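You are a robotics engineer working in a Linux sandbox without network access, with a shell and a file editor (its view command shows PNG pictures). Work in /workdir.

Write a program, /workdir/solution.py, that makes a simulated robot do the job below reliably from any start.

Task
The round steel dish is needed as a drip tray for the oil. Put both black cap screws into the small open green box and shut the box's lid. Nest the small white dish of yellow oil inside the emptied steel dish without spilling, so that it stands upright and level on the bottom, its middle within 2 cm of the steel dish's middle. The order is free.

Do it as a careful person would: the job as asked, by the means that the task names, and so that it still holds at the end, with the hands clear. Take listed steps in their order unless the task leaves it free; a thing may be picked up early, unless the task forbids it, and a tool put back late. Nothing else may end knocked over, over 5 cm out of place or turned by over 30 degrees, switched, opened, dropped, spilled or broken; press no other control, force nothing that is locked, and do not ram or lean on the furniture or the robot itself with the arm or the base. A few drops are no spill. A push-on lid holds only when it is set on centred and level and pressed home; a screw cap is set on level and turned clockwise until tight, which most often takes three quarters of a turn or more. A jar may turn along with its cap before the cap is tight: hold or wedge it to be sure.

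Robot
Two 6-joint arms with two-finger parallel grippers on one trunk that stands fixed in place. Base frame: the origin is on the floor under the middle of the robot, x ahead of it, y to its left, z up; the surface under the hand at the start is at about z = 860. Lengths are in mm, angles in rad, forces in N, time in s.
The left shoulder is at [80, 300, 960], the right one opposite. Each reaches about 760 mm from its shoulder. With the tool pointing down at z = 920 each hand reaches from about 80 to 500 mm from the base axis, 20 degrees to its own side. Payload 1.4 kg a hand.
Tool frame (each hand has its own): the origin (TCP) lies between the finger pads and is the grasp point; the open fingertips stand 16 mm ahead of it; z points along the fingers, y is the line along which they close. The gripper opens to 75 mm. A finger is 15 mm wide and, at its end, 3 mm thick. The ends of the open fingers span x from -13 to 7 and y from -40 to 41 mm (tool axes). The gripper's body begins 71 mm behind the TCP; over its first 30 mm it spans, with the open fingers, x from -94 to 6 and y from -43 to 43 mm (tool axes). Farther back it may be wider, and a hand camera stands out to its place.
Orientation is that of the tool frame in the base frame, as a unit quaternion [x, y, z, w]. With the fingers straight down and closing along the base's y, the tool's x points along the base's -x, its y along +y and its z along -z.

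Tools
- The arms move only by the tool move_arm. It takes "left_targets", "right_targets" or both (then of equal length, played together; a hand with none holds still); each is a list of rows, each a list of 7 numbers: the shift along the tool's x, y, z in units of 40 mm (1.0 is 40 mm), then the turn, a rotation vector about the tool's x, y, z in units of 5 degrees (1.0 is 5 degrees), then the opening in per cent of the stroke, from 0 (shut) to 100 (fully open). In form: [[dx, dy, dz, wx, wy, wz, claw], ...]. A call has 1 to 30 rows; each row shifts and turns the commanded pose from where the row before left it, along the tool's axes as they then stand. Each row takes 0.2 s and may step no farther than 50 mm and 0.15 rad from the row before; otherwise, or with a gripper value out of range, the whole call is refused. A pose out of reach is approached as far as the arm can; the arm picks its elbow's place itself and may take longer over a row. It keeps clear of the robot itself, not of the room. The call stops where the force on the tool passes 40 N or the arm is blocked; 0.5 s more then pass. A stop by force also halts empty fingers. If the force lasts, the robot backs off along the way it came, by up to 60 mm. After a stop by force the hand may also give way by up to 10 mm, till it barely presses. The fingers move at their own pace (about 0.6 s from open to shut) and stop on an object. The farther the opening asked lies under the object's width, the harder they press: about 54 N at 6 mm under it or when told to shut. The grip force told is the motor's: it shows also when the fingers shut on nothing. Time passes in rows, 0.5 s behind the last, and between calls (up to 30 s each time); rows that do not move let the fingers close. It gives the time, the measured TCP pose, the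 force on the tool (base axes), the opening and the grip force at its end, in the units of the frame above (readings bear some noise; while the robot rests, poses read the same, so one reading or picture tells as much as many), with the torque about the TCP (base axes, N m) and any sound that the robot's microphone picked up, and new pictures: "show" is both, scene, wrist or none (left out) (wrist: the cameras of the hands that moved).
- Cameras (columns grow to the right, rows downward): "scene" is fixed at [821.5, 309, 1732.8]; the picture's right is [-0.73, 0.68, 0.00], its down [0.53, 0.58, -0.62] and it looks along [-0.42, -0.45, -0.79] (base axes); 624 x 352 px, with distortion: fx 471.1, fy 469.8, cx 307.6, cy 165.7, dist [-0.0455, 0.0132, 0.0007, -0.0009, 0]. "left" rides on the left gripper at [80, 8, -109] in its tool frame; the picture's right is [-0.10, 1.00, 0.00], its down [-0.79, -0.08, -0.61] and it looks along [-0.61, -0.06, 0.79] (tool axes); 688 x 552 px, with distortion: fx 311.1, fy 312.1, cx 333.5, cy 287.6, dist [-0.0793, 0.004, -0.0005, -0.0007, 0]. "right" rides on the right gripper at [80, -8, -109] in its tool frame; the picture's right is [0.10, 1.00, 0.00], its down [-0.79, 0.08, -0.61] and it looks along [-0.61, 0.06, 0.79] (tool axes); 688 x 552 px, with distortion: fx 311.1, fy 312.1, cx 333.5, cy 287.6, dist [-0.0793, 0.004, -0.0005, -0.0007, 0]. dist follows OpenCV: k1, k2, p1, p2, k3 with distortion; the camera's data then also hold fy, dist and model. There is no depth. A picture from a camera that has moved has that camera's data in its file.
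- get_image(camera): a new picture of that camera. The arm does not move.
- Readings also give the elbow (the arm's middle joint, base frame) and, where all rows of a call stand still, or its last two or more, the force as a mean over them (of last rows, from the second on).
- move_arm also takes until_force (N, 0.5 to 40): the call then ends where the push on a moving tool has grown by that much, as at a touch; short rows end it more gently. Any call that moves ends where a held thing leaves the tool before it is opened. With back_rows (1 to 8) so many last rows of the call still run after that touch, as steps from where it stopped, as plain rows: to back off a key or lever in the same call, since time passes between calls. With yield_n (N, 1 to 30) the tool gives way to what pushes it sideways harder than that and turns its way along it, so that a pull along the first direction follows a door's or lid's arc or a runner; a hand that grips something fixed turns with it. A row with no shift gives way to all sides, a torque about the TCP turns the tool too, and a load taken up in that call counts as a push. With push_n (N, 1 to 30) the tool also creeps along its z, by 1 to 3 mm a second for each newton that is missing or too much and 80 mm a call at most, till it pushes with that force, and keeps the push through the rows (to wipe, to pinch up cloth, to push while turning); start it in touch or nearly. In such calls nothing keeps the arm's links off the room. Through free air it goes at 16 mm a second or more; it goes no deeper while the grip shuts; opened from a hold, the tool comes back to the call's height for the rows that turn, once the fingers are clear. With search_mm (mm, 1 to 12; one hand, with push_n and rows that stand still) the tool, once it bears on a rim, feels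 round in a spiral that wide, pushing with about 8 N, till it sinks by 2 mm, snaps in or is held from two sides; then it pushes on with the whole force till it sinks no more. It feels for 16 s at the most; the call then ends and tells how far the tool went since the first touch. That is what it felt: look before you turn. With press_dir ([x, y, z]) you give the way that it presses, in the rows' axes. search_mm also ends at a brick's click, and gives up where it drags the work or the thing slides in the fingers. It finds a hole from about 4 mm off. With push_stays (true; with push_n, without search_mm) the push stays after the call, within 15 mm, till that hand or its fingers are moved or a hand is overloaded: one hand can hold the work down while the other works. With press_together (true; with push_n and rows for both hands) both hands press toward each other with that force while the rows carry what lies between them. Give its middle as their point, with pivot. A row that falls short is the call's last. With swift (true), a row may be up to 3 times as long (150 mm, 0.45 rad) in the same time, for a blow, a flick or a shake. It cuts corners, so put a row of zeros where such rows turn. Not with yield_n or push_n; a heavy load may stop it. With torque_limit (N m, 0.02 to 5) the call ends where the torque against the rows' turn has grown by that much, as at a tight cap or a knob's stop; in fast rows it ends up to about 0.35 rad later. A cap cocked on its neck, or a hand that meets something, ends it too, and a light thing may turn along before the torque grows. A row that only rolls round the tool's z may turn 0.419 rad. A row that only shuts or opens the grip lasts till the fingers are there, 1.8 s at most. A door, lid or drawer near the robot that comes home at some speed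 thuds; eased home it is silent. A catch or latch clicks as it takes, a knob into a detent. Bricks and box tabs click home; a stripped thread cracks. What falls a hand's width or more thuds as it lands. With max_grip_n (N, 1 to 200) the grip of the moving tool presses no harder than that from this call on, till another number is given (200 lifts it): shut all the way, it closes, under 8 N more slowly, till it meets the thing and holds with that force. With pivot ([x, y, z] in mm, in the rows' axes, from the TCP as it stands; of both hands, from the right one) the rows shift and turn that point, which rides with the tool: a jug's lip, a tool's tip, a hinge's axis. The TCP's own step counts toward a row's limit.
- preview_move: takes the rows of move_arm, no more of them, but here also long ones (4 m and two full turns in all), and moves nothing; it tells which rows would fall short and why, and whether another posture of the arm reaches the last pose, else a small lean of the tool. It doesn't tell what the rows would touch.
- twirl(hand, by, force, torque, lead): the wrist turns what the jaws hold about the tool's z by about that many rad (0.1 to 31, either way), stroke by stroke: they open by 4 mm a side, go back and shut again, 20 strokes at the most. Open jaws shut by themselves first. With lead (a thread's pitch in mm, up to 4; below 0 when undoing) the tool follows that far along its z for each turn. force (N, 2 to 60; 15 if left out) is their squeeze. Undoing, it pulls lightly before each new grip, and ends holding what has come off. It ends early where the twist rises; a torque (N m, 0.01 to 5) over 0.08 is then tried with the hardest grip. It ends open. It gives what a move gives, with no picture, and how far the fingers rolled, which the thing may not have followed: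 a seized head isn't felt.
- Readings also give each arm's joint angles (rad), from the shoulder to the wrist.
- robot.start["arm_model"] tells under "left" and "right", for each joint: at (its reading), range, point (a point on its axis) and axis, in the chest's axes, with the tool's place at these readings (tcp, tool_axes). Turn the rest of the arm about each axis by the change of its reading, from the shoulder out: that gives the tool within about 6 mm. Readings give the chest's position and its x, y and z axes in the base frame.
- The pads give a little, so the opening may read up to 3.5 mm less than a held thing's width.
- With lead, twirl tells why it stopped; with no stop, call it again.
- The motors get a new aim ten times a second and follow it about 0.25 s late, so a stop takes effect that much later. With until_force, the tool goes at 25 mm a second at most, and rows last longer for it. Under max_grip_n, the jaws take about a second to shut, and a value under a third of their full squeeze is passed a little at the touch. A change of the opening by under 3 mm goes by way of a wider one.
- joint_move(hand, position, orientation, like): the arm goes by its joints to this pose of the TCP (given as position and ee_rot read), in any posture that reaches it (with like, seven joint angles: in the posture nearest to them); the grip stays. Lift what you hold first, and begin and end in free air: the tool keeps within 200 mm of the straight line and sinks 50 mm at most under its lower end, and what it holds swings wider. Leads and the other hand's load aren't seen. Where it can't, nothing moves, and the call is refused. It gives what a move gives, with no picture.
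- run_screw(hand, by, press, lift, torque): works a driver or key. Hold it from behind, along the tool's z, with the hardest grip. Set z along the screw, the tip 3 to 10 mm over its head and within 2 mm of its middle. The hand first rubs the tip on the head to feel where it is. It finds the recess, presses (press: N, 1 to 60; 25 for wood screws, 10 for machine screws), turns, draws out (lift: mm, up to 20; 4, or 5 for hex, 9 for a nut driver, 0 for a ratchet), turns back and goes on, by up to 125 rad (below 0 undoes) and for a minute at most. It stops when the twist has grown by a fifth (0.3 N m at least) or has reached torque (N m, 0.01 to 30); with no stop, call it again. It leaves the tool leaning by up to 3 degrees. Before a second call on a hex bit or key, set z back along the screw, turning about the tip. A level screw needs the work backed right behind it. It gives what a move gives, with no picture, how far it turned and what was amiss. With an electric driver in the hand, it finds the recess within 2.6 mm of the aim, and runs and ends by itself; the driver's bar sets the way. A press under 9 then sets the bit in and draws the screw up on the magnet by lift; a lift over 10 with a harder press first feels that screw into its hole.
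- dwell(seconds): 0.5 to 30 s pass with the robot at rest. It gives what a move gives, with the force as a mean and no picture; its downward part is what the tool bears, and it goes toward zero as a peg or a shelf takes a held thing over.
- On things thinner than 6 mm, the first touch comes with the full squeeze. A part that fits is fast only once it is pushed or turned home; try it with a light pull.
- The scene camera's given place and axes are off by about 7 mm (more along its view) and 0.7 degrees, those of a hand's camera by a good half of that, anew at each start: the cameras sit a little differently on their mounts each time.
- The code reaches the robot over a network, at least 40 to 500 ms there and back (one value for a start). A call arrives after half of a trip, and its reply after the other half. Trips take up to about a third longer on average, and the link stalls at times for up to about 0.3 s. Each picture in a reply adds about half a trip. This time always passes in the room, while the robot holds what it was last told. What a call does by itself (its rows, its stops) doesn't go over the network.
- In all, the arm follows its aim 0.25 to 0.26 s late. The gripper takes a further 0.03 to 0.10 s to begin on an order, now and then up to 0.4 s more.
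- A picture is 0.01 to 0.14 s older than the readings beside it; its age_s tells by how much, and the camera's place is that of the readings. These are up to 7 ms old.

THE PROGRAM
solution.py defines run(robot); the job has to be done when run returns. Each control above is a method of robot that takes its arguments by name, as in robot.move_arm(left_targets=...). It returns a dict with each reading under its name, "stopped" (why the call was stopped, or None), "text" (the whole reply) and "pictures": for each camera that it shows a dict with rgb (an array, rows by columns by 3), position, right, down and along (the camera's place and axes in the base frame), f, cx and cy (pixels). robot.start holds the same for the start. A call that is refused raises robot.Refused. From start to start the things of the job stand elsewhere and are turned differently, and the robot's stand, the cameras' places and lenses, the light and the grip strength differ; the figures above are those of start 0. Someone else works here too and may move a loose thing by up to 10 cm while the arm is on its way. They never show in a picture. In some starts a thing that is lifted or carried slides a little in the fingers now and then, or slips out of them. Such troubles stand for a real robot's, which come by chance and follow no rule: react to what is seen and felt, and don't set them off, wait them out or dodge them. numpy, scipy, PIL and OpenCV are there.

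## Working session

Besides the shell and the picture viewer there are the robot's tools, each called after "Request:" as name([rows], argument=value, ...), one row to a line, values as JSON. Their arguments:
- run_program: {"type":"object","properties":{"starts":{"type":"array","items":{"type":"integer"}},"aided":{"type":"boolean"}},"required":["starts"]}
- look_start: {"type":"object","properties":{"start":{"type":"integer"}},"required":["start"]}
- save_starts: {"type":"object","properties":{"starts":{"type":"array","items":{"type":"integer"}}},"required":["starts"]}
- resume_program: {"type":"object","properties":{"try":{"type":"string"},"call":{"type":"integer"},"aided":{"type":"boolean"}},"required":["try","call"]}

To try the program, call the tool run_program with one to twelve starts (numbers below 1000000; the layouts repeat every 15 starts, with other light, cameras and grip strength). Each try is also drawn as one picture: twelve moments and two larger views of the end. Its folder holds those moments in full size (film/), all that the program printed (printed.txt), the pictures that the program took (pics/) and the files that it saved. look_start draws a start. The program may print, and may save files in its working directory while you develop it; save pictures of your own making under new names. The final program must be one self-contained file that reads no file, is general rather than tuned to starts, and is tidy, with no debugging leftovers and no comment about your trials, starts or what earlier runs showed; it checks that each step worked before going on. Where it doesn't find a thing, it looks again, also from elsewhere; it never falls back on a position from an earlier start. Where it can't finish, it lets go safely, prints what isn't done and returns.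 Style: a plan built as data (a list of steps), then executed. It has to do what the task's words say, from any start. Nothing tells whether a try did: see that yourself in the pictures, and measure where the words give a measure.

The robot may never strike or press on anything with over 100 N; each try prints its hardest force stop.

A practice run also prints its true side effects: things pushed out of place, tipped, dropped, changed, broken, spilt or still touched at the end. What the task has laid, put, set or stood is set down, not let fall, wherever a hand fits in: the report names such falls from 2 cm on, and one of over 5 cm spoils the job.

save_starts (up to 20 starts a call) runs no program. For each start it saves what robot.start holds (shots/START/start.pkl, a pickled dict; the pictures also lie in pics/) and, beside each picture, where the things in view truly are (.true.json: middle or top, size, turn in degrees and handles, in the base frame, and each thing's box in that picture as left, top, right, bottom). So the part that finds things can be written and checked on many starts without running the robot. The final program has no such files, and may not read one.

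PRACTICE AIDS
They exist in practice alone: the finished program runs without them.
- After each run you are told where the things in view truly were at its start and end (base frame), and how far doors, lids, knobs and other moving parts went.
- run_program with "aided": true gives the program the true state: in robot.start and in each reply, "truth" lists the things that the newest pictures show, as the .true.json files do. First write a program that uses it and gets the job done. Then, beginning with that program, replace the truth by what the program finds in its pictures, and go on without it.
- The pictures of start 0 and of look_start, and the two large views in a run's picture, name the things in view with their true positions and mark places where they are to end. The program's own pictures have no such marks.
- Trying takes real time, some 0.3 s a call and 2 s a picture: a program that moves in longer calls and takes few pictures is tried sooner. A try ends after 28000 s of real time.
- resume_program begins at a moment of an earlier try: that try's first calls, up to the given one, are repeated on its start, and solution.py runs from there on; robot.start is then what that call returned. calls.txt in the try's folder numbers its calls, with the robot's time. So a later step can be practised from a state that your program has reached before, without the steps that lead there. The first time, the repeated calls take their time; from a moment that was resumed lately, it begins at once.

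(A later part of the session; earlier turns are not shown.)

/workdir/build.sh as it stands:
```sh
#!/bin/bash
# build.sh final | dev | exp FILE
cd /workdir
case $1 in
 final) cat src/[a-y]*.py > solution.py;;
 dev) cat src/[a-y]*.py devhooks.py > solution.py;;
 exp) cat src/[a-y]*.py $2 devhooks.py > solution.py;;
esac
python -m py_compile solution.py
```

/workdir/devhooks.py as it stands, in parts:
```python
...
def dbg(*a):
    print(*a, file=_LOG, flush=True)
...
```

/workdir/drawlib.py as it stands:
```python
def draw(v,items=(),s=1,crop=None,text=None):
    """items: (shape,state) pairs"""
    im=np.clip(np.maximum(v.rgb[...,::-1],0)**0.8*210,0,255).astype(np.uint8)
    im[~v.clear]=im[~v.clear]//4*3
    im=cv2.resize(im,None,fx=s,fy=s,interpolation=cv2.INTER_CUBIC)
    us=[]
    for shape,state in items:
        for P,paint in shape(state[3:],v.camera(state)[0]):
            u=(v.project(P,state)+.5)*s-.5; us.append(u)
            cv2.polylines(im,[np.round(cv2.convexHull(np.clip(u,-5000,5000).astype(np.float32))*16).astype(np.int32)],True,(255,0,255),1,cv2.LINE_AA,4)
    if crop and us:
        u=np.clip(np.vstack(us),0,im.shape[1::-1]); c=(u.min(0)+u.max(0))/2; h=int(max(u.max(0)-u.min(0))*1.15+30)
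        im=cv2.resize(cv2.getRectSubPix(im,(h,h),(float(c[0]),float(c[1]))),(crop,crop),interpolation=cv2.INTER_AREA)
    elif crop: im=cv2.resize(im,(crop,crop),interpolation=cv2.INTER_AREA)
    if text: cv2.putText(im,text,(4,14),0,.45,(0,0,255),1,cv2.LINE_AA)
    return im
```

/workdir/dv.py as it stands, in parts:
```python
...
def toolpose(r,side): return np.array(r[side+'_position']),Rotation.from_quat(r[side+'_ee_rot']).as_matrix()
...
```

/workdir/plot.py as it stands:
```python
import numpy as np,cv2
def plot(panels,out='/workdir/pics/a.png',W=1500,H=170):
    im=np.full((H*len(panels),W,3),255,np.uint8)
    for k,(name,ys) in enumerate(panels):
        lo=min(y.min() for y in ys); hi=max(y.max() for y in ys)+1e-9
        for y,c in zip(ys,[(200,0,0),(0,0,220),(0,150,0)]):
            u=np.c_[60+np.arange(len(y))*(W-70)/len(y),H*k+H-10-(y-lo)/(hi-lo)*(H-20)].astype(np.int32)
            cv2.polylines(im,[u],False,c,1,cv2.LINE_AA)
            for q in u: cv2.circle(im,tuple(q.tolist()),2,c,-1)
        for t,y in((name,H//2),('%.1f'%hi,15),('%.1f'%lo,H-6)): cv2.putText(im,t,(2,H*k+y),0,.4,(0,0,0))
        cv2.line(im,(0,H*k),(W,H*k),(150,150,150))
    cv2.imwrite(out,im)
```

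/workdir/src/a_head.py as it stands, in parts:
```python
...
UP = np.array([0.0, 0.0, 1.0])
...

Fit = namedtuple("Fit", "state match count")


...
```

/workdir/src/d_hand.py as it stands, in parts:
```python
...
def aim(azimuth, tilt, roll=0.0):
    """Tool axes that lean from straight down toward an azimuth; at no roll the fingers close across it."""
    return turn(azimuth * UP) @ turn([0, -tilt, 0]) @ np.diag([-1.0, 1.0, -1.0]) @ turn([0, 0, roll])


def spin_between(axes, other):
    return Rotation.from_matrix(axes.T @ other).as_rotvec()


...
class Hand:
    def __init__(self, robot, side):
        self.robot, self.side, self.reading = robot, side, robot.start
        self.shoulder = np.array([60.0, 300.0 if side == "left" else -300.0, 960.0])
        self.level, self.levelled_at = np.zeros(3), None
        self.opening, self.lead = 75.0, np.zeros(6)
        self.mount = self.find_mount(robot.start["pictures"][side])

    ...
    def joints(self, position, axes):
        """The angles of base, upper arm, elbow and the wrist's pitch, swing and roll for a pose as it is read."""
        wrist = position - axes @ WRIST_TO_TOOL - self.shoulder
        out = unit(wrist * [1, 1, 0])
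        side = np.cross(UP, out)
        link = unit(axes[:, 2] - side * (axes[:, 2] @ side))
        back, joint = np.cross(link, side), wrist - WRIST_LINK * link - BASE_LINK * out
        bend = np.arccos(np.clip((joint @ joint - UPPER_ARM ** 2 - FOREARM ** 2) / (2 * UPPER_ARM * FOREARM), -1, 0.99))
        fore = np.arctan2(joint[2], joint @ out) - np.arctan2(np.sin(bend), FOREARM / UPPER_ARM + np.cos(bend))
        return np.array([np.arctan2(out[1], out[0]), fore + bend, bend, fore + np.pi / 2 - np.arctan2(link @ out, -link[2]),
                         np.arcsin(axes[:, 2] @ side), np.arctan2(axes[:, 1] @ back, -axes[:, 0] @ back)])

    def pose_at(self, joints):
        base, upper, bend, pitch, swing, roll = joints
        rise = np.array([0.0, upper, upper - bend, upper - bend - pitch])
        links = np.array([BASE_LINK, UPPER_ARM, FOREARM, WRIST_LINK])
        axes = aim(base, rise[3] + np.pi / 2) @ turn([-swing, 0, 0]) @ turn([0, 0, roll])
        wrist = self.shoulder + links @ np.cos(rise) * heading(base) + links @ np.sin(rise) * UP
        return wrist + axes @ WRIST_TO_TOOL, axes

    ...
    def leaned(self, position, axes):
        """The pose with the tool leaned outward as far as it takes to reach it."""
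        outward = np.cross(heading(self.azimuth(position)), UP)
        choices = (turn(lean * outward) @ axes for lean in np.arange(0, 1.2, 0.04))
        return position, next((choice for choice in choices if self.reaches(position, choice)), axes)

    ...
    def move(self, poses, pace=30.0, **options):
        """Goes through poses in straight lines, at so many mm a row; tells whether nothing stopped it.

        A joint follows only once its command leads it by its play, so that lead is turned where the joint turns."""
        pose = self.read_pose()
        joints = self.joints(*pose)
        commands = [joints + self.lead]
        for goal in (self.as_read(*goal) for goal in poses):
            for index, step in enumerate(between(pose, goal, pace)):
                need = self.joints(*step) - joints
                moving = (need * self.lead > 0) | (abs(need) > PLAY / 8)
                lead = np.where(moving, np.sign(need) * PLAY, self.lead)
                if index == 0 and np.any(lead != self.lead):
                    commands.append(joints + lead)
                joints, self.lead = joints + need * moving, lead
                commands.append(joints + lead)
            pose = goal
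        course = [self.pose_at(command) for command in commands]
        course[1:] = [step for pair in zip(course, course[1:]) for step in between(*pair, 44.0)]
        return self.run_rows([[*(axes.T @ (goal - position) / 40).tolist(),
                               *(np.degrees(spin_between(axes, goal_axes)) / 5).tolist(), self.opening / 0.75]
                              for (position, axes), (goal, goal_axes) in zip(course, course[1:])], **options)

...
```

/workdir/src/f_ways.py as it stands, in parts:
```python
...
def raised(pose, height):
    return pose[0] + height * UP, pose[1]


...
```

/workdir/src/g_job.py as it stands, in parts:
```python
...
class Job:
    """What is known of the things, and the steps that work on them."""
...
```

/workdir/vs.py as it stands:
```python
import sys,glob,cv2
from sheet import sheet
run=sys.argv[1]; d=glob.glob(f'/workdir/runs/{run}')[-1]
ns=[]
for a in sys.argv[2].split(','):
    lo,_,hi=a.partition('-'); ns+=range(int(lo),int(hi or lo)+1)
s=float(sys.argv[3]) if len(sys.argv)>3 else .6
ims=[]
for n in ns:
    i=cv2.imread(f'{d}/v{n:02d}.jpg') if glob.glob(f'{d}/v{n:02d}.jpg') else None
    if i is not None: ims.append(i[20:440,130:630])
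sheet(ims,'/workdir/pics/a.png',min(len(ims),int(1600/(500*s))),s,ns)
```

```bash
cd /workdir && cut -c1-170 runs/011*/dbg.txt | sed -E 's/([0-9]\.[0-9]{2})[0-9]+/\1/g'
```

```text
===== survey
  v0 find_steel lv [0. 0.] 0.0 n [576.  -47.4] [] m0.47/127
  v0 find_bowl lv [-0.  0.] 0.2 n [448.  107.4] [] m0.99/74
  v0 find_box lv [-0.  0.] 0.0 n [ 606.3 -267.9] [335.4 140.2] m0.87/89
#1 t2.8 l 4r 115.7mm -> [397.7 297.7 997.3] F [ 2.2 -0.1 -0.2] w 75.0 
#2 t4.4 r 4r 115.7mm -> [ 394.2 -302.4  993.8] F [-4.  -0.8 -3.2] w 75.0 
===== stow_screw
#3 t7.9 r 12r 276.6mm -> [537.3 -68.1 987.3] F [-6.7 -3.6 -4.3] w 35.9 
  v1 find_steel lv [-1.1 -2. ] 4.8 n [583.2 -51.2] [] m0.78/240
  v1 find_screws lv [-1.2 -2. ] 5.7 n [583.5 -76.5] [] m1.00/67 lv [-1.1 -2. ] 5.2 n [583.7 -25.9] [] m0.86/58
#5 t12.2 r 5r 63.5mm -> [578.3 -81.6 945.7] F [-0.1  0.5  3.5] w 35.9 
  v2 find_steel lv [-1.8 -1.3] 4.8 n [582.3 -53.3] [] m0.73/238
  v2 find_screws lv [-1.8 -1.3] 5.6 n [584. -27.] [] m0.93/79 lv [-1.8 -1.3] 5.3 n [583.6 -77.7] [] m1.00/90
#7 t16.6 r 4r 2.6mm -> [576.5 -80.  940.3] F [-7.4 -3.1 -1.3] w 35.9 
  v3 find_steel lv [-1.9 -1.2] 4.7 n [582.5 -53.1] [] m0.74/233
  v3 find_screws lv [-1.9 -1.2] 5.3 n [583.9 -27. ] [] m0.91/78 lv [-1.9 -1.3] 5.2 n [583.6 -77.6] [] m1.00/87
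#9 t20.6 r 2r 3.8mm -> [577.8 -80.  928.1] F [7.5 3.3 1. ] w 35.9 
#10 t21.9 r 2r 6.1mm -> [579.1 -78.2 939.1] F [-1.7 -0.6 -1. ] w 35.9 
#11 t23.1 r 2r 20.3mm -> [573.4 -81.  927.8] F [3.4 1.8 1.1] w 35.9 
#12 t24.3 r 2r 13.7mm -> [579.6 -79.4 938.9] F [-8.3 -3.9 -2.9] w 35.9 
#13 t25.5 r 2r 8.9mm -> [580.9 -79.9 935.2] F [-1.9 -0.4  0.7] w 35.9 
#14 t27.4 r 5r 18.9mm -> [574.7 -79.3 903.5] F [7.1 2.6 0.2] w 35.9 
#15 t28.6 r 2r 10.9mm -> [577.9 -80.6 906.5] F [-12.4  -5.   -2.6] w 35.9 
#16 t29.8 r 2r 6.9mm -> [578.5 -80.7 903.6] F [5.4 1.8 1. ] w 35.9 
#17 t31.4 r 2r 0.0mm -> [577.5 -81.1 902.2] F [7.  2.7 0.2] w 11.0 
held (array([12.9,  0. , 31. ]), array([-0.6,  0. , -0.8])) 11.0
   TRUE cap screw [580.0, -25.0, 890.0] -90.0 0 
   TRUE cap screw [580.0, -75.0, 890.0] -90.0 0 
#18 t33.0 r 4r 24.0mm -> [576.  -82.1 920.2] F [-7.5 -3.1 -4.6] w 11.0 
#19 t37.0 r 15r 209.7mm -> [ 562.  -269.6 1014.1] F [8.7 0.  3.4] w 11.0 
  v4 find_box lv [-2.2 -1.3] 3.6 n [ 612.5 -270.4] [333.2 119.5] m0.90/271
seat [12. -6.  0.] [3. 0. 0.] fall 7.61 tilt 40.10 [-28.9  41. ] screw 5.57
#21 t42.4 r 15r 78.0mm -> [ 610.  -265.6  961.9] F [7.4 1.3 2.5] w 11.0 
  v5 find_box lv [-2.  -0.9] 4.0 n [ 613.4 -272.4] [332.8 120.1] m0.83/334
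seat [12. -6.  0.] [ 3. -0.  0.] fall 7.61 tilt 40.10 [-28.9  41. ] screw 5.57
#23 t45.5 r 2r 10.7mm -> [ 607.3 -265.8  957.6] F [8.  1.8 0.9] w 11.0 
#24 t47.3 r 5r 24.9mm -> [ 607.2 -268.4  934.2] F [5.6 1.8 1. ] w 11.0 
#25 t50.1 r 10r 34.1mm -> [ 614.1 -276.1  905.5] F [9.6 1.  1.7] w 11.0 
seat err [0.5 0.6 4.7]
   TRUE cap screw [580.0, -25.0, 890.0] -90.0 0 
   TRUE cap screw [616.0, -276.0, 895.0] -152.0 5 
   TRUE cap screw box [610.0, -268.0, 887.0] -27.0 0 
#27 t52.5 r 2r 0.0mm -> [ 613.9 -275.7  904.8] F [-2.4  0.  -1.5] w 19.0 
#28 t55.6 r 11r 47.9mm -> [ 609.4 -266.   959.6] F [-10.8  -3.3  -3.5] w 19.0 
   TRUE cap screw [580.0, -25.0, 890.0] -90.0 0 
   TRUE cap screw [619.0, -278.0, 878.0] -153.0 0 
   TRUE cap screw box [610.0, -268.0, 887.0] -26.0 0 
===== stow_screw
#30 t60.8 r 14r 196.2mm -> [544.3 -73.1 979.6] F [-11.1  -5.9  -4.4] w 35.9 
  v8 find_steel lv [-1.3 -2.1] 4.7 n [583.  -50.3] [] m0.79/240
  v8 find_screws lv [-1.3 -2.1] 5.2 n [583.4 -24.8] [] m0.88/60
#32 t64.9 r 5r 69.0mm -> [573.8 -26.5 941.1] F [-10.4  -6.3  -2.5] w 35.9 
  v9 find_steel lv [-1.3 -2. ] 3.5 n [582.6 -50.3] [] m0.78/198
  v9 find_screws lv [-1.3 -2.1] 4.4 n [583.2 -24.9] [] m0.98/91
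#34 t68.0 r 2r 11.3mm -> [579.9 -28.4 936.6] F [2.7 1.9 2.3] w 35.9 
#35 t69.2 r 2r 13.2mm -> [575.4 -28.  930. ] F [8.3 3.8 1. ] w 35.9 
#36 t70.4 r 2r 9.6mm -> [575.5 -30.4 935.8] F [-5.  -1.2 -4.1] w 35.9 
#37 t72.3 r 5r 48.9mm -> [577.2 -27.2 911.2] F [0.2 0.2 1.8] w 35.9 
#38 t73.5 r 2r 10.4mm -> [573.7 -31.5 897.9] F [-6.2 -3.4 -0.1] w 35.9 
#39 t74.8 r 2r 30.4mm -> [580.6 -24.2 911.5] F [ 2.5  1.2 -0.8] w 35.9 
#40 t76.0 r 2r 19.1mm -> [574.4 -30.1 901.3] F [6.  2.9 0.7] w 35.9 
#41 t77.2 r 2r 9.9mm -> [580.2 -25.3 907.1] F [ 2.5  2.1 -0.3] w 35.9 
#42 t78.4 r 2r 9.6mm -> [575.  -30.5 897.4] F [ 4.   3.5 -0.6] w 35.9 
#43 t79.8 r 2r 0.0mm -> [575.1 -30.7 899.7] F [ 5.4  3.5 -0.4] w 11.2 
held (array([11. ,  0. , 28.8]), array([-0.6, -0. , -0.8])) 11.2
   TRUE cap screw [579.0, -23.0, 890.0] -89.0 0 
   TRUE cap screw [619.0, -278.0, 878.0] -153.0 0 
#44 t81.7 r 4r 23.9mm -> [574.8 -31.2 918.8] F [-7.2 -2.9 -3.2] w 11.2 
#45 t85.9 r 17r 255.7mm -> [ 566.9 -279.6 1019.6] F [-2.5 -0.1  0. ] w 11.2 
  v10 find_box lv [-2.  -1.5] 4.6 n [ 613.4 -270. ] [333.2 120. ] m0.90/280
seat [0. 9. 0.] [0. 0. 0.] fall 17.74 tilt 31.51 [-8.6 43. ] screw 18.31
#47 t92.1 r 17r 63.6mm -> [ 604.9 -269.1  952.6] F [4.1 0.3 1.2] w 11.2 
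  v11 find_box lv [-2.3 -1.2] 3.0 n [ 613.3 -271.4] [333.  120.1] m0.85/318
seat [0. 9. 0.] [0. 0. 0.] fall 17.74 tilt 31.51 [-8.6 43. ] screw 18.31
#49 t95.2 r 2r 10.1mm -> [ 605.8 -271.6  963.3] F [14.4  0.2  3.1] w 11.2 
#50 t96.5 r 2r 11.9mm -> [ 604.2 -272.6  961.7] F [6.6 1.3 1.7] w 11.2 
#51 t98.3 r 5r 18.4mm -> [ 607.  -272.1  936.4] F [9.2 0.7 1.5] w 11.2 
#52 t100.9 r 8r 26.3mm -> [ 609.4 -264.   915. ] F [9.3 0.1 2.4] w 11.2 
seat err [-0.1  0.6  3. ]
   TRUE cap screw [613.0, -264.0, 904.0] -156.0 19 
   TRUE cap screw [619.0, -278.0, 878.0] -153.0 0 
   TRUE cap screw box [610.0, -268.0, 887.0] -26.0 0 
#54 t103.3 r 2r 0.0mm -> [ 608.9 -264.2  913.9] F [-2.1 -0.2 -1.4] w 19.2 
#55 t106.1 r 10r 39.8mm -> [ 606.4 -271.1  953.3] F [-4.7  0.  -1.7] w 19.2 
   TRUE cap screw [609.0, -253.0, 878.0] -142.0 0 
   TRUE cap screw [620.0, -282.0, 878.0] -157.0 0 
   TRUE cap screw box [610.0, -270.0, 887.0] -29.0 0 
===== park
#57 t110.4 r 14r 223.5mm -> [ 389.9 -302.5 1019.6] F [5.5 1.5 2.9] w 19.2 
===== nest_bowl
#58 t115.0 l 17r 353.8mm -> [543.6 -24.2 982.5] F [-6.5  4.7 -3.1] w 26.4 
  v14 find_steel lv [-0.2 -0.8] 5.2 n [583.4 -48.4] [] m0.75/240
#60 t119.1 l 9r 208.9mm -> [408.6 127.2 966.3] F [ 0.  -0.2 -0.5] w 26.4 
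  v15 find_bowl lv [-0. -2.] 4.6 n [461.5 120.2] [] m0.96/188
pinch 0.70 -17.18 [-41.9  71.4 104.8  38.5  33.5  93.6] [-43.5  40.8  40.8  63.4  27.5 110.3]
#62 t125.7 l 22r 47.5mm -> [426.2 145.9 924.2] F [ 1.7 -1.8  0. ] w 26.4 
  v16 find_bowl lv [ 0.5 -1.7] 6.0 n [461.9 119.3] [] m0.93/204
pinch 0.70 -17.18 [-41.9  71.2 104.5  38.7  33.5  93.5] [-43.5  40.8  40.8  63.4  27.5 110.3]
#64 t128.3 l 3r 25.5mm -> [425.8 144.5 906.2] F [0.1 1.3 2.9] w 26.4 
  v17 find_bowl lv [ 0.5 -1.8] 6.3 n [461.2 119. ] [] m0.92/204
pinch 0.70 -17.18 [-42.1  71.2 104.6  38.7  33.5  93.4] [-43.5  40.8  40.8  63.4  27.5 110.3]
#66 t131.4 l 5r 19.3mm -> [426.9 144.1 890.2] F [ 0.7 -0.5  2.3] w 26.4 
#67 t132.6 l 2r 3.0mm -> [426.7 143.9 890. ] F [-4.   6.5  2.1] w 26.4 
#68 t133.9 l 2r 6.8mm -> [427.6 143.2 889.5] F [1.  0.8 4.5] w 26.4 
#69 t135.2 l 2r 7.2mm -> [427.  144.6 888.5] F [-0.8  1.   3. ] w 26.4 
#70 t136.4 l 2r 4.8mm -> [421.7 142.7 880.7] F [0.7 0.  1.9] w 26.4 
#71 t137.6 l 2r 23.6mm -> [425.  144.5 884. ] F [-1.2  1.1 -2.6] w 26.4 
pinch err [-0.3  0.9 -2.9]
   TRUE dish of linseed oil [453.0, 117.0, 881.0] 173.0 16 
#73 t140.6 l 2r 0.0mm -> [426.8 143.  886.5] F [ 0.8 -1.7 -0.5] w 7.0 
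#74 t141.9 l 2r 0.0mm -> [426.8 143.  886.5] F [ 0.3 -1.   0.6] w 7.0 
   TRUE dish of linseed oil [455.0, 113.0, 883.0] 166.0 21 
#76 t144.3 l 5r 14.5mm -> [420.1 148.8 894.8] F [ 0.8 -0.5 -5.4] w 7.0 
   TRUE dish of linseed oil [447.0, 119.0, 888.0] 166.0 20 
#78 t147.7 l 10r 54.5mm -> [426.2 142.6 949.9] F [-0.3  0.4 -3.9] w 7.0 
   TRUE dish of linseed oil [454.0, 112.0, 945.0] 167.0 21 
#80 t153.5 l 22r 205.6mm -> [556.1 -18.1 949.3] F [-5.9  7.1 -3.2] w 7.0 
   TRUE dish of linseed oil [574.0, -56.0, 943.0] 149.0 21 
   TRUE steel parts dish [580.0, -50.0, 881.0] -90.0 0 
#82 t156.6 l 8r 44.9mm -> [558.6 -16.8 908. ] F [ 2.3 -3.2  0.8] w 7.0 
   TRUE dish of linseed oil [575.0, -56.0, 903.0] 149.0 22 
#84 t158.9 l 4r 9.7mm -> [562.3 -18.4 907.7] F [-5.8  4.2  1.8] w 7.0 
   TRUE dish of linseed oil [579.0, -58.0, 904.0] 149.0 23 
#86 t161.0 l 2r 0.0mm -> [565.8 -21.6 912.1] F [-4.   1.6  1.9] w 26.0 
#87 t163.3 l 7r 67.6mm -> [562.9 -17.5 953.4] F [ 0.1  0.8 -2.1] w 26.0 
   TRUE dish of linseed oil [589.0, -63.0, 889.0] 146.0 0 
   TRUE steel parts dish [578.0, -53.0, 881.0] -95.0 0 
===== park
#89 t170.1 l 27r 284.5mm -> [ 390.8  299.3 1012.7] F [-1.7 -0.7 -2.3] w 26.0 
```

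```bash
cd /workdir && python vs.py '011*' 16-21 1.0
```

```text
(no output)
```

View /workdir/pics/a.png

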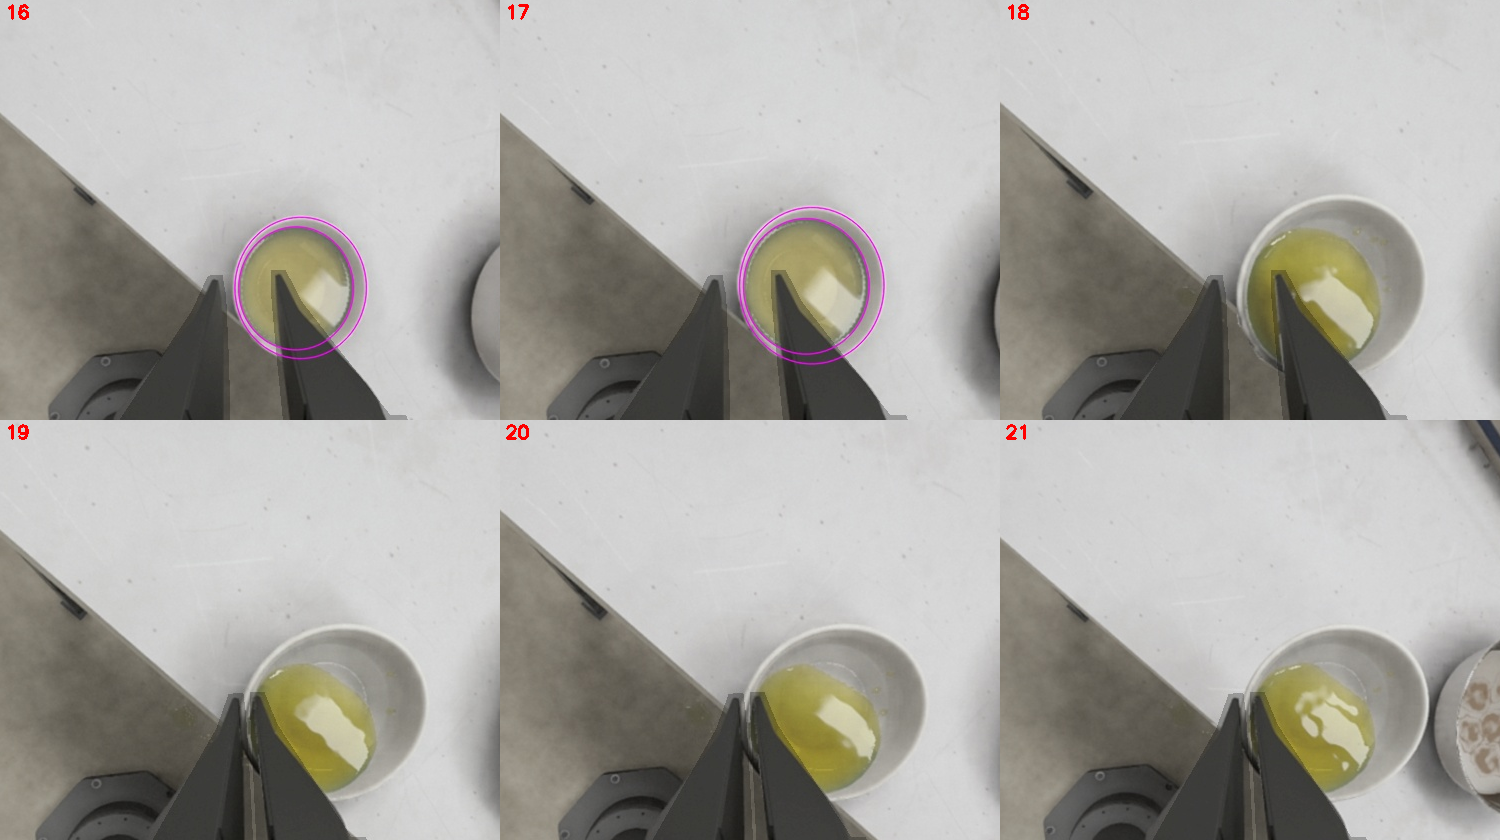

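```bash
cd /workdir && cat > e5.py <<'EOF'
def run(robot):
    h = Hand(robot, 'right'); L = []
    h.move([h.leaned(*raised(h.pose, 110))], 40)
    p, R = np.array([560., -100, 980]), aim(.38, .72)
    r = robot.joint_move(hand='right', position=p.tolist(), orientation=Rotation.from_matrix(R).as_quat().tolist())
    q = h.joints(p, R); dbg(r['text'], q)
    def log(r): L.append((q.copy(), {k: v for k, v in r.items() if k not in ('pictures', 'truth')}))
    log(r)
    def step(dq, n=1):
        nonlocal q
        rows = []
        for _ in range(n):
            (a, A), (b, B) = h.pose_at(q), h.pose_at(q + dq / n); q = q + dq / n
            rows.append([*(A.T @ (b - a) / 40).tolist(), *(np.degrees(spin_between(A, B)) / 5).tolist(), 100])
        log(robot.move_arm(right_targets=rows))
    for j in (1, 2, 3):
        e = np.eye(6)[j] * 1e-3
        for s in [5] * 10 + [-5] * 16 + [5] * 6: step(e * s)
        for s, n in ((30, 1), (-30, 1), (30, 1), (-40, 1), (40, 1), (-50, 1), (50, 1), (-50, 5), (50, 5), (-40, 5), (40, 5), (-30, 5)): step(e * s, n)
    _pk.dump(L, open('steps.pkl', 'wb'))
EOF
sed -i '/^PLAN/,$d' src/g_job.py; cat > src/h_run.py <<'EOF'
PLAN = [("survey",), ("stow_screw",), ("stow_screw",), ("park", "right"), ("nest_bowl",), ("park", "left")]


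def run(robot):
    job = Job(robot)
    for step, *arguments in PLAN:
        dbg('=====', step)
        getattr(job, step)(*arguments)
EOF
./build.sh exp e5.py
```

```text
(no output)
```

Request:
run_program(starts=[8], aided=true)

```text
start 8: the program ran to its end; ended at 153 s after 134 calls; force stops 0; side effects: none; picture: runs/012_start8/film.png
truly, at the start (base frame, mm): cap screw middle [580.0, -25.0, 890.0], turned -90.0 degrees; cap screw box top [610.0, -268.0, 862.0], turned -27.0 degrees; cap screw middle [580.0, -75.0, 890.0], turned -90.0 degrees; cap screw box lid middle [591.0, -307.0, 941.0], turned to 120.0 degrees (shut 0.0, open 150.0); dish of linseed oil middle [457.0, 117.0, 875.0], turned 173.0 degrees; parts dish top [580.0, -50.0, 874.0], turned -90.0 degrees; cap screw box middle [610.0, -268.0, 887.0], turned -27.0 degrees; steel parts dish middle [580.0, -50.0, 881.0], turned -90.0 degrees; lock washer box lid middle [753.0, 199.0, 903.0], turned to -0.0 degrees (shut 0.0, open 150.0); button middle [756.0, -400.0, 884.0], slid to -0.0 (shut 0.0, open 2.0); lock washer box middle [755.0, 199.0, 881.0], turned -100.0 degrees; wood moisture meter middle [775.0, -400.0, 872.0], turned -90.0 degrees; taper plug box middle [793.0, 94.0, 887.0], turned -91.0 degrees; taper plug box lid middle [795.0, 94.0, 914.0], turned to -0.0 degrees (shut 0.0, open 150.0)
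truly, at the end (base frame, mm): cap screw middle [580.0, -25.0, 890.0], turned -90.0 degrees; cap screw box top [610.0, -268.0, 862.0], turned -27.0 degrees; cap screw middle [580.0, -75.0, 890.0], turned -90.0 degrees; cap screw box lid middle [591.0, -307.0, 941.0], turned to 120.0 degrees (shut 0.0, open 150.0); dish of linseed oil middle [457.0, 117.0, 875.0], turned 173.0 degrees; parts dish top [580.0, -50.0, 874.0], turned -90.0 degrees; steel parts dish middle [580.0, -50.0, 881.0], turned -90.0 degrees; cap screw box middle [610.0, -268.0, 887.0], turned -27.0 degrees; taper plug box lid middle [795.0, 94.0, 914.0], turned to -0.0 degrees (shut 0.0, open 150.0); taper plug box middle [793.0, 94.0, 887.0], turned -91.0 degrees; lock washer box lid middle [753.0, 199.0, 903.0], turned to -0.0 degrees (shut 0.0, open 150.0); lock washer box middle [755.0, 199.0, 881.0], turned -100.0 degrees; button middle [756.0, -400.0, 884.0], slid to -0.0 (shut 0.0, open 2.0); wood moisture meter middle [775.0, -400.0, 872.0], turned -90.0 degrees; clamp arm middle [924.0, 28.0, 894.0], turned to -0.0 degrees (shut 0.0, open 90.0); clamp lever middle [919.0, 30.0, 869.0], turned to -0.0 degrees (shut 0.0, open 40.0)
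truly, parts that move: cap screw box lid turns from 0 (shut) to 150 (open) degrees: 120 at the start, 120 to 120 on the way, 120 at the end; lock washer box lid turns from 0 (shut) to 150 (open) degrees: -0 at the start, -0 to -0 on the way, -0 at the end; button slides from 0 (shut) to 2 (open) mm: -0 at the start, -0 to -0 on the way, -0 at the end; taper plug box lid turns from 0 (shut) to 150 (open) degrees: -0 at the start, -0 to -0 on the way, -0 at the end; clamp arm turns from 0 (shut) to 90 (open) degrees: -0 at the start, -0 to -0 on the way, -0 at the end; clamp lever turns from 0 (shut) to 40 (open) degrees: -0 at the start, -0 to -0 on the way, -0 at the end
```

```bash
cd /workdir && cat > t18.py <<'EOF'
from dv import *
from plot import plot
import types
st=pickle.load(open('shots/0/start.pkl','rb'))
h=Hand(types.SimpleNamespace(start=st),'right')
L=pickle.load(open(glob.glob('runs/012*/steps.pkl')[0],'rb'))
C=np.array([c for c,_ in L]); M=np.array([h.joints(*toolpose(r,'right')) for _,r in L])
def jac(q):
    p,R=h.pose_at(q); return np.array([np.r_[(h.pose_at(q+d)[0]-p)/1000,R@spin_between(R,h.pose_at(q+d)[1])]/1e-5 for d in np.eye(6)*1e-5])
T=np.array([jac(q)@np.r_[r['right_ft_force'],r['right_ft_torque']] for q,(_,r) in zip(M,L)])
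P=[]
for k,n in((1,'sh'),(2,'el'),(3,'pi')):
    P+=[(n,[1000*(C[:,k]-C[0,k]),1000*(M[:,k]-C[0,k])]),(n+' tau',[T[:,k]])]
plot(P,H=150)
print((C-M)[0]*1000)
EOF
python t18.py
```

```text
[-5.9 -8.4 -7.2 -3.2 -0.2  2.9]
```

View /workdir/pics/a.png

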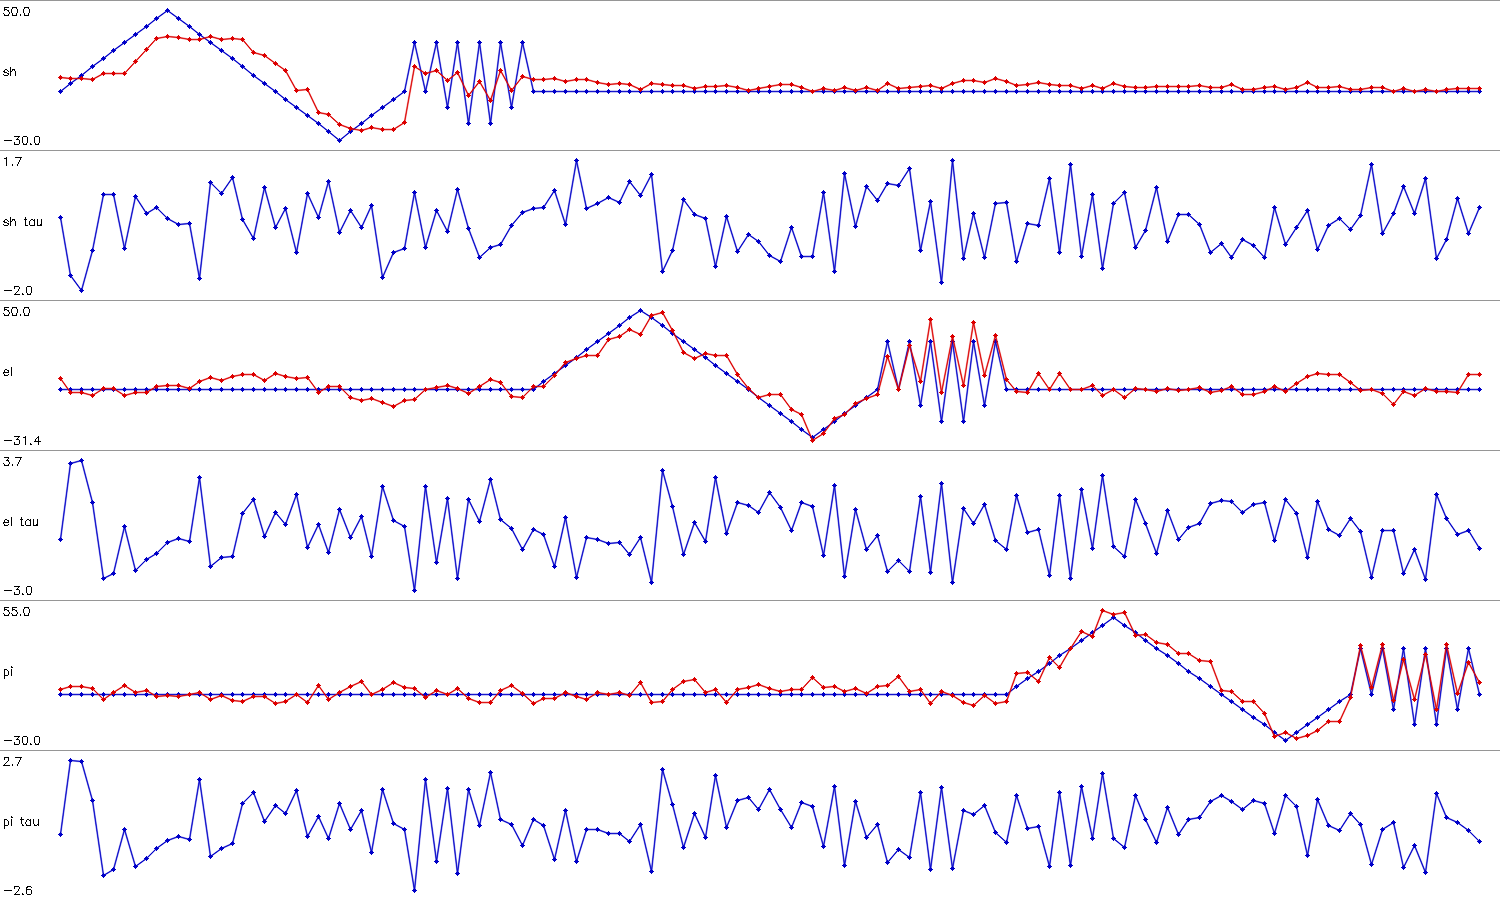

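```bash
cd /workdir && python - <<'EOF'
s=open('src/d_hand.py').read()
s=s.replace('''        joints = self.joints(*pose)
        commands = [joints + self.lead]
''','''        joints = self.joints(*pose)
        if self.expected is not None:
            joints += DISTRUST * np.clip(self.expected - joints, -0.01, 0.01)
        commands = [joints + self.lead]
''').replace('''        course = [self.pose_at(command) for command in commands]
''','''        self.expected, course = joints, [self.pose_at(command) for command in commands]
''').replace("self.opening, self.lead = 75.0, np.zeros(6)","self.opening, self.lead, self.expected = 75.0, np.zeros(6), None").replace("-1, 0.99))","-1, 0.96))")
open('src/d_hand.py','w').write(s)
s=open('src/a_head.py').read()
s=s.replace("\nFit = named","DISTRUST = 0.0\n\nFit = named")
open('src/a_head.py','w').write(s)
EOF
cat > e3.py <<'EOF'
def run(robot):
    global PLAY, DISTRUST
    for side, p, R in (('right', np.array([570., -100, 985]), aim(.38, .75)), ('left', np.array([440., 160, 970]), aim(-.3, .3, 1.5))):
        h = Hand(robot, side)
        h.move([h.leaned(*raised(h.pose, 110)), (p, R)], 40)
        for PLAY, DISTRUST in ((np.array([3, 14, 0, 0, 0, 0]) * 1e-3, 0), (np.array([3, 14, 0, 0, 0, 0]) * 1e-3, .5), (np.array([3, 14, 3.5, 3.5, 2, 2]) * 1e-3, .5), (np.array([3, 10, 3.5, 3.5, 2, 2]) * 1e-3, .5)):
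            E = []; rng = np.random.default_rng(1)
            for i in range(8):
                goal = p + rng.normal(size=3) * 6
                errs = []
                for g in (goal, goal, goal, goal - 25 * UP, goal - 25 * UP):
                    h.move([(g, R)], 10); errs.append(np.linalg.norm(h.position - g))
                E.append(errs)
            dbg('RES', side, PLAY[1:3] * 1e3, DISTRUST, 'mean', np.mean(E, 0), 'max', np.max(E, 0))
        h.move([h.leaned(h.shoulder + [330, 0, 60], aim(0, .3))], 40)
EOF
./build.sh exp e3.py
```

```text
(no output)
```

Request:
run_program(starts=[8,0], aided=true)

```text
start 8: the program ran to its end; ended at 446 s after 324 calls; force stops 0; side effects: none; picture: runs/013_start8/film.png
truly, at the start (base frame, mm): cap screw middle [580.0, -25.0, 890.0], turned -90.0 degrees; cap screw box top [610.0, -268.0, 862.0], turned -27.0 degrees; cap screw middle [580.0, -75.0, 890.0], turned -90.0 degrees; cap screw box lid middle [591.0, -307.0, 941.0], turned to 120.0 degrees (shut 0.0, open 150.0); dish of linseed oil middle [457.0, 117.0, 875.0], turned 173.0 degrees; parts dish top [580.0, -50.0, 874.0], turned -90.0 degrees; cap screw box middle [610.0, -268.0, 887.0], turned -27.0 degrees; steel parts dish middle [580.0, -50.0, 881.0], turned -90.0 degrees; lock washer box lid middle [753.0, 199.0, 903.0], turned to -0.0 degrees (shut 0.0, open 150.0); button middle [756.0, -400.0, 884.0], slid to -0.0 (shut 0.0, open 2.0); lock washer box middle [755.0, 199.0, 881.0], turned -100.0 degrees; wood moisture meter middle [775.0, -400.0, 872.0], turned -90.0 degrees; taper plug box middle [793.0, 94.0, 887.0], turned -91.0 degrees; taper plug box lid middle [795.0, 94.0, 914.0], turned to -0.0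 degrees (shut 0.0, open 150.0)
truly, at the end (base frame, mm): cap screw middle [580.0, -25.0, 890.0], turned -90.0 degrees; cap screw box top [610.0, -268.0, 862.0], turned -27.0 degrees; cap screw middle [580.0, -75.0, 890.0], turned -90.0 degrees; cap screw box lid middle [591.0, -307.0, 941.0], turned to 120.0 degrees (shut 0.0, open 150.0); dish of linseed oil middle [457.0, 117.0, 875.0], turned 173.0 degrees; parts dish top [580.0, -50.0, 874.0], turned -90.0 degrees; cap screw box middle [610.0, -268.0, 887.0], turned -27.0 degrees; steel parts dish middle [580.0, -50.0, 881.0], turned -90.0 degrees; lock washer box lid middle [753.0, 199.0, 903.0], turned to -0.0 degrees (shut 0.0, open 150.0); button middle [756.0, -400.0, 884.0], slid to -0.0 (shut 0.0, open 2.0); lock washer box middle [755.0, 199.0, 881.0], turned -100.0 degrees; wood moisture meter middle [775.0, -400.0, 872.0], turned -90.0 degrees
truly, parts that move: cap screw box lid turns from 0 (shut) to 150 (open) degrees: 120 at the start, 120 to 120 on the way, 120 at the end; lock washer box lid turns from 0 (shut) to 150 (open) degrees: -0 at the start, -0 to -0 on the way, -0 at the end; button slides from 0 (shut) to 2 (open) mm: -0 at the start, -0 to -0 on the way, -0 at the end; taper plug box lid turns from 0 (shut) to 150 (open) degrees: -0 at the start, -0 to -0 on the way, -0 at the end; clamp arm turns from 0 (shut) to 90 (open) degrees: -0 at the start, -0 to -0 on the way, -0 at the end; clamp lever turns from 0 (shut) to 40 (open) degrees: -0 at the start, -0 to -0 on the way, -0 at the end

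start 0: the program ran to its end; ended at 432 s after 324 calls; force stops 0; side effects: none; picture: runs/013_start0/film.png
truly, at the start (base frame, mm): cap screw middle [530.0, 25.0, 890.0], turned -90.0 degrees; cap screw box top [562.0, -306.0, 862.0], turned -41.0 degrees; cap screw middle [530.0, -25.0, 890.0], turned -90.0 degrees; cap screw box lid middle [534.0, -339.0, 941.0], turned to 120.0 degrees (shut 0.0, open 150.0); dish of linseed oil middle [500.0, 144.0, 875.0], turned -85.0 degrees; parts dish top [530.0, 0.0, 874.0], turned -90.0 degrees; cap screw box middle [562.0, -306.0, 887.0], turned -41.0 degrees; button middle [706.0, -350.0, 884.0], slid to -0.0 (shut 0.0, open 2.0); lock washer box lid middle [703.0, 249.0, 903.0], turned to -0.0 degrees (shut 0.0, open 150.0); lock washer box middle [705.0, 249.0, 881.0], turned -100.0 degrees; wood moisture meter middle [725.0, -350.0, 872.0], turned -90.0 degrees; steel parts dish middle [530.0, 0.0, 881.0], turned -90.0 degrees; taper plug box middle [743.0, 144.0, 887.0], turned -91.0 degrees; taper plug box lid middle [745.0, 144.0, 914.0], turned to -0.0 degrees (shut 0.0, open 150.0); parts scale tare button middle [689.0, -565.0, 879.0], slid to -0.0 (shut 0.0, open 2.0); parts scale middle [775.0, -510.0, 869.0], turned -90.0 degrees
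truly, at the end (base frame, mm): cap screw middle [530.0, 25.0, 890.0], turned -90.0 degrees; cap screw box top [562.0, -306.0, 862.0], turned -41.0 degrees; cap screw middle [530.0, -25.0, 890.0], turned -90.0 degrees; cap screw box lid middle [534.0, -339.0, 941.0], turned to 120.0 degrees (shut 0.0, open 150.0); dish of linseed oil middle [500.0, 144.0, 875.0], turned -85.0 degrees; parts dish top [530.0, 0.0, 874.0], turned -90.0 degrees; cap screw box middle [562.0, -306.0, 887.0], turned -41.0 degrees; lock washer box lid middle [703.0, 249.0, 903.0], turned to -0.0 degrees (shut 0.0, open 150.0); button middle [706.0, -350.0, 884.0], slid to -0.0 (shut 0.0, open 2.0); lock washer box middle [705.0, 249.0, 881.0], turned -100.0 degrees; steel parts dish middle [530.0, 0.0, 881.0], turned -90.0 degrees; wood moisture meter middle [725.0, -350.0, 872.0], turned -90.0 degrees; taper plug box lid middle [745.0, 144.0, 914.0], turned to -0.0 degrees (shut 0.0, open 150.0); taper plug box middle [743.0, 144.0, 887.0], turned -91.0 degrees; parts scale tare button middle [689.0, -565.0, 879.0], slid to -0.0 (shut 0.0, open 2.0)
truly, parts that move: cap screw box lid turns from 0 (shut) to 150 (open) degrees: 120 at the start, 120 to 120 on the way, 120 at the end; button slides from 0 (shut) to 2 (open) mm: -0 at the start, -0 to -0 on the way, -0 at the end; lock washer box lid turns from 0 (shut) to 150 (open) degrees: -0 at the start, -0 to -0 on the way, -0 at the end; taper plug box lid turns from 0 (shut) to 150 (open) degrees: -0 at the start, -0 to -0 on the way, -0 at the end; parts scale tare button slides from 0 (shut) to 2 (open) mm: -0 at the start, -0 to -0 on the way, -0 at the end; clamp arm turns from 0 (shut) to 90 (open) degrees: -0 at the start,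 -0 to -0 on the way, -0 at the end; clamp lever turns from 0 (shut) to 40 (open) degrees: -0 at the start, -0 to -0 on the way, -0 at the end
```

```bash
cd /workdir && grep -h RES runs/013*/dbg.txt
```

```text
RES right [14.  0.] 0 mean [3.6 1.5 2.5 3.4 2.6] max [6.  3.5 5.2 5.9 4.2]
RES right [14.  0.] 0.5 mean [3.5 1.9 1.4 3.9 1.7] max [7.1 4.  2.  5.7 3.7]
RES right [14.   3.5] 0.5 mean [1.6 1.4 1.3 2.2 1.7] max [2.7 2.7 2.5 4.4 2.7]
RES right [10.   3.5] 0.5 mean [3.3 2.3 1.3 2.1 1.6] max [6.2 4.5 2.4 3.7 3.3]
RES left [14.  0.] 0 mean [4.  1.9 2.7 2.7 1.7] max [5.8 3.2 5.5 3.7 2.4]
RES left [14.  0.] 0.5 mean [3.6 2.2 2.1 3.3 1.4] max [5.8 3.4 4.1 5.2 3.2]
RES left [14.   3.5] 0.5 mean [2.3 1.7 2.1 1.9 1.8] max [3.6 2.9 3.7 3.5 3.4]
RES left [10.   3.5] 0.5 mean [1.9 0.9 1.1 2.3 1.4] max [3.1 1.7 1.6 3.3 2.4]
RES right [14.  0.] 0 mean [4.9 1.7 2.9 4.5 2.1] max [8.6 3.4 6.  9.5 3.7]
RES right [14.  0.] 0.5 mean [4.9 1.6 1.3 4.7 1.9] max [8.3 4.7 2.  8.3 4.5]
RES right [14.   3.5] 0.5 mean [4.4 1.8 1.8 4.1 2.1] max [8.2 3.2 2.5 6.5 3.2]
RES right [10.   3.5] 0.5 mean [3.3 1.8 1.6 2.4 1.9] max [6.3 3.  3.6 5.  3.2]
RES left [14.  0.] 0 mean [4.5 2.4 3.4 2.  1.7] max [7.1 5.2 8.2 3.8 2.8]
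RES left [14.  0.] 0.5 mean [3.6 1.6 1.7 4.1 1.7] max [6.  3.6 3.5 5.6 3.7]
RES left [14.   3.5] 0.5 mean [1.9 2.2 2.  2.3 1.6] max [3.1 3.8 3.  3.2 2.4]
RES left [10.   3.5] 0.5 mean [2.3 1.4 1.1 2.5 1. ] max [3.8 2.8 1.4 3.9 1.6]
```

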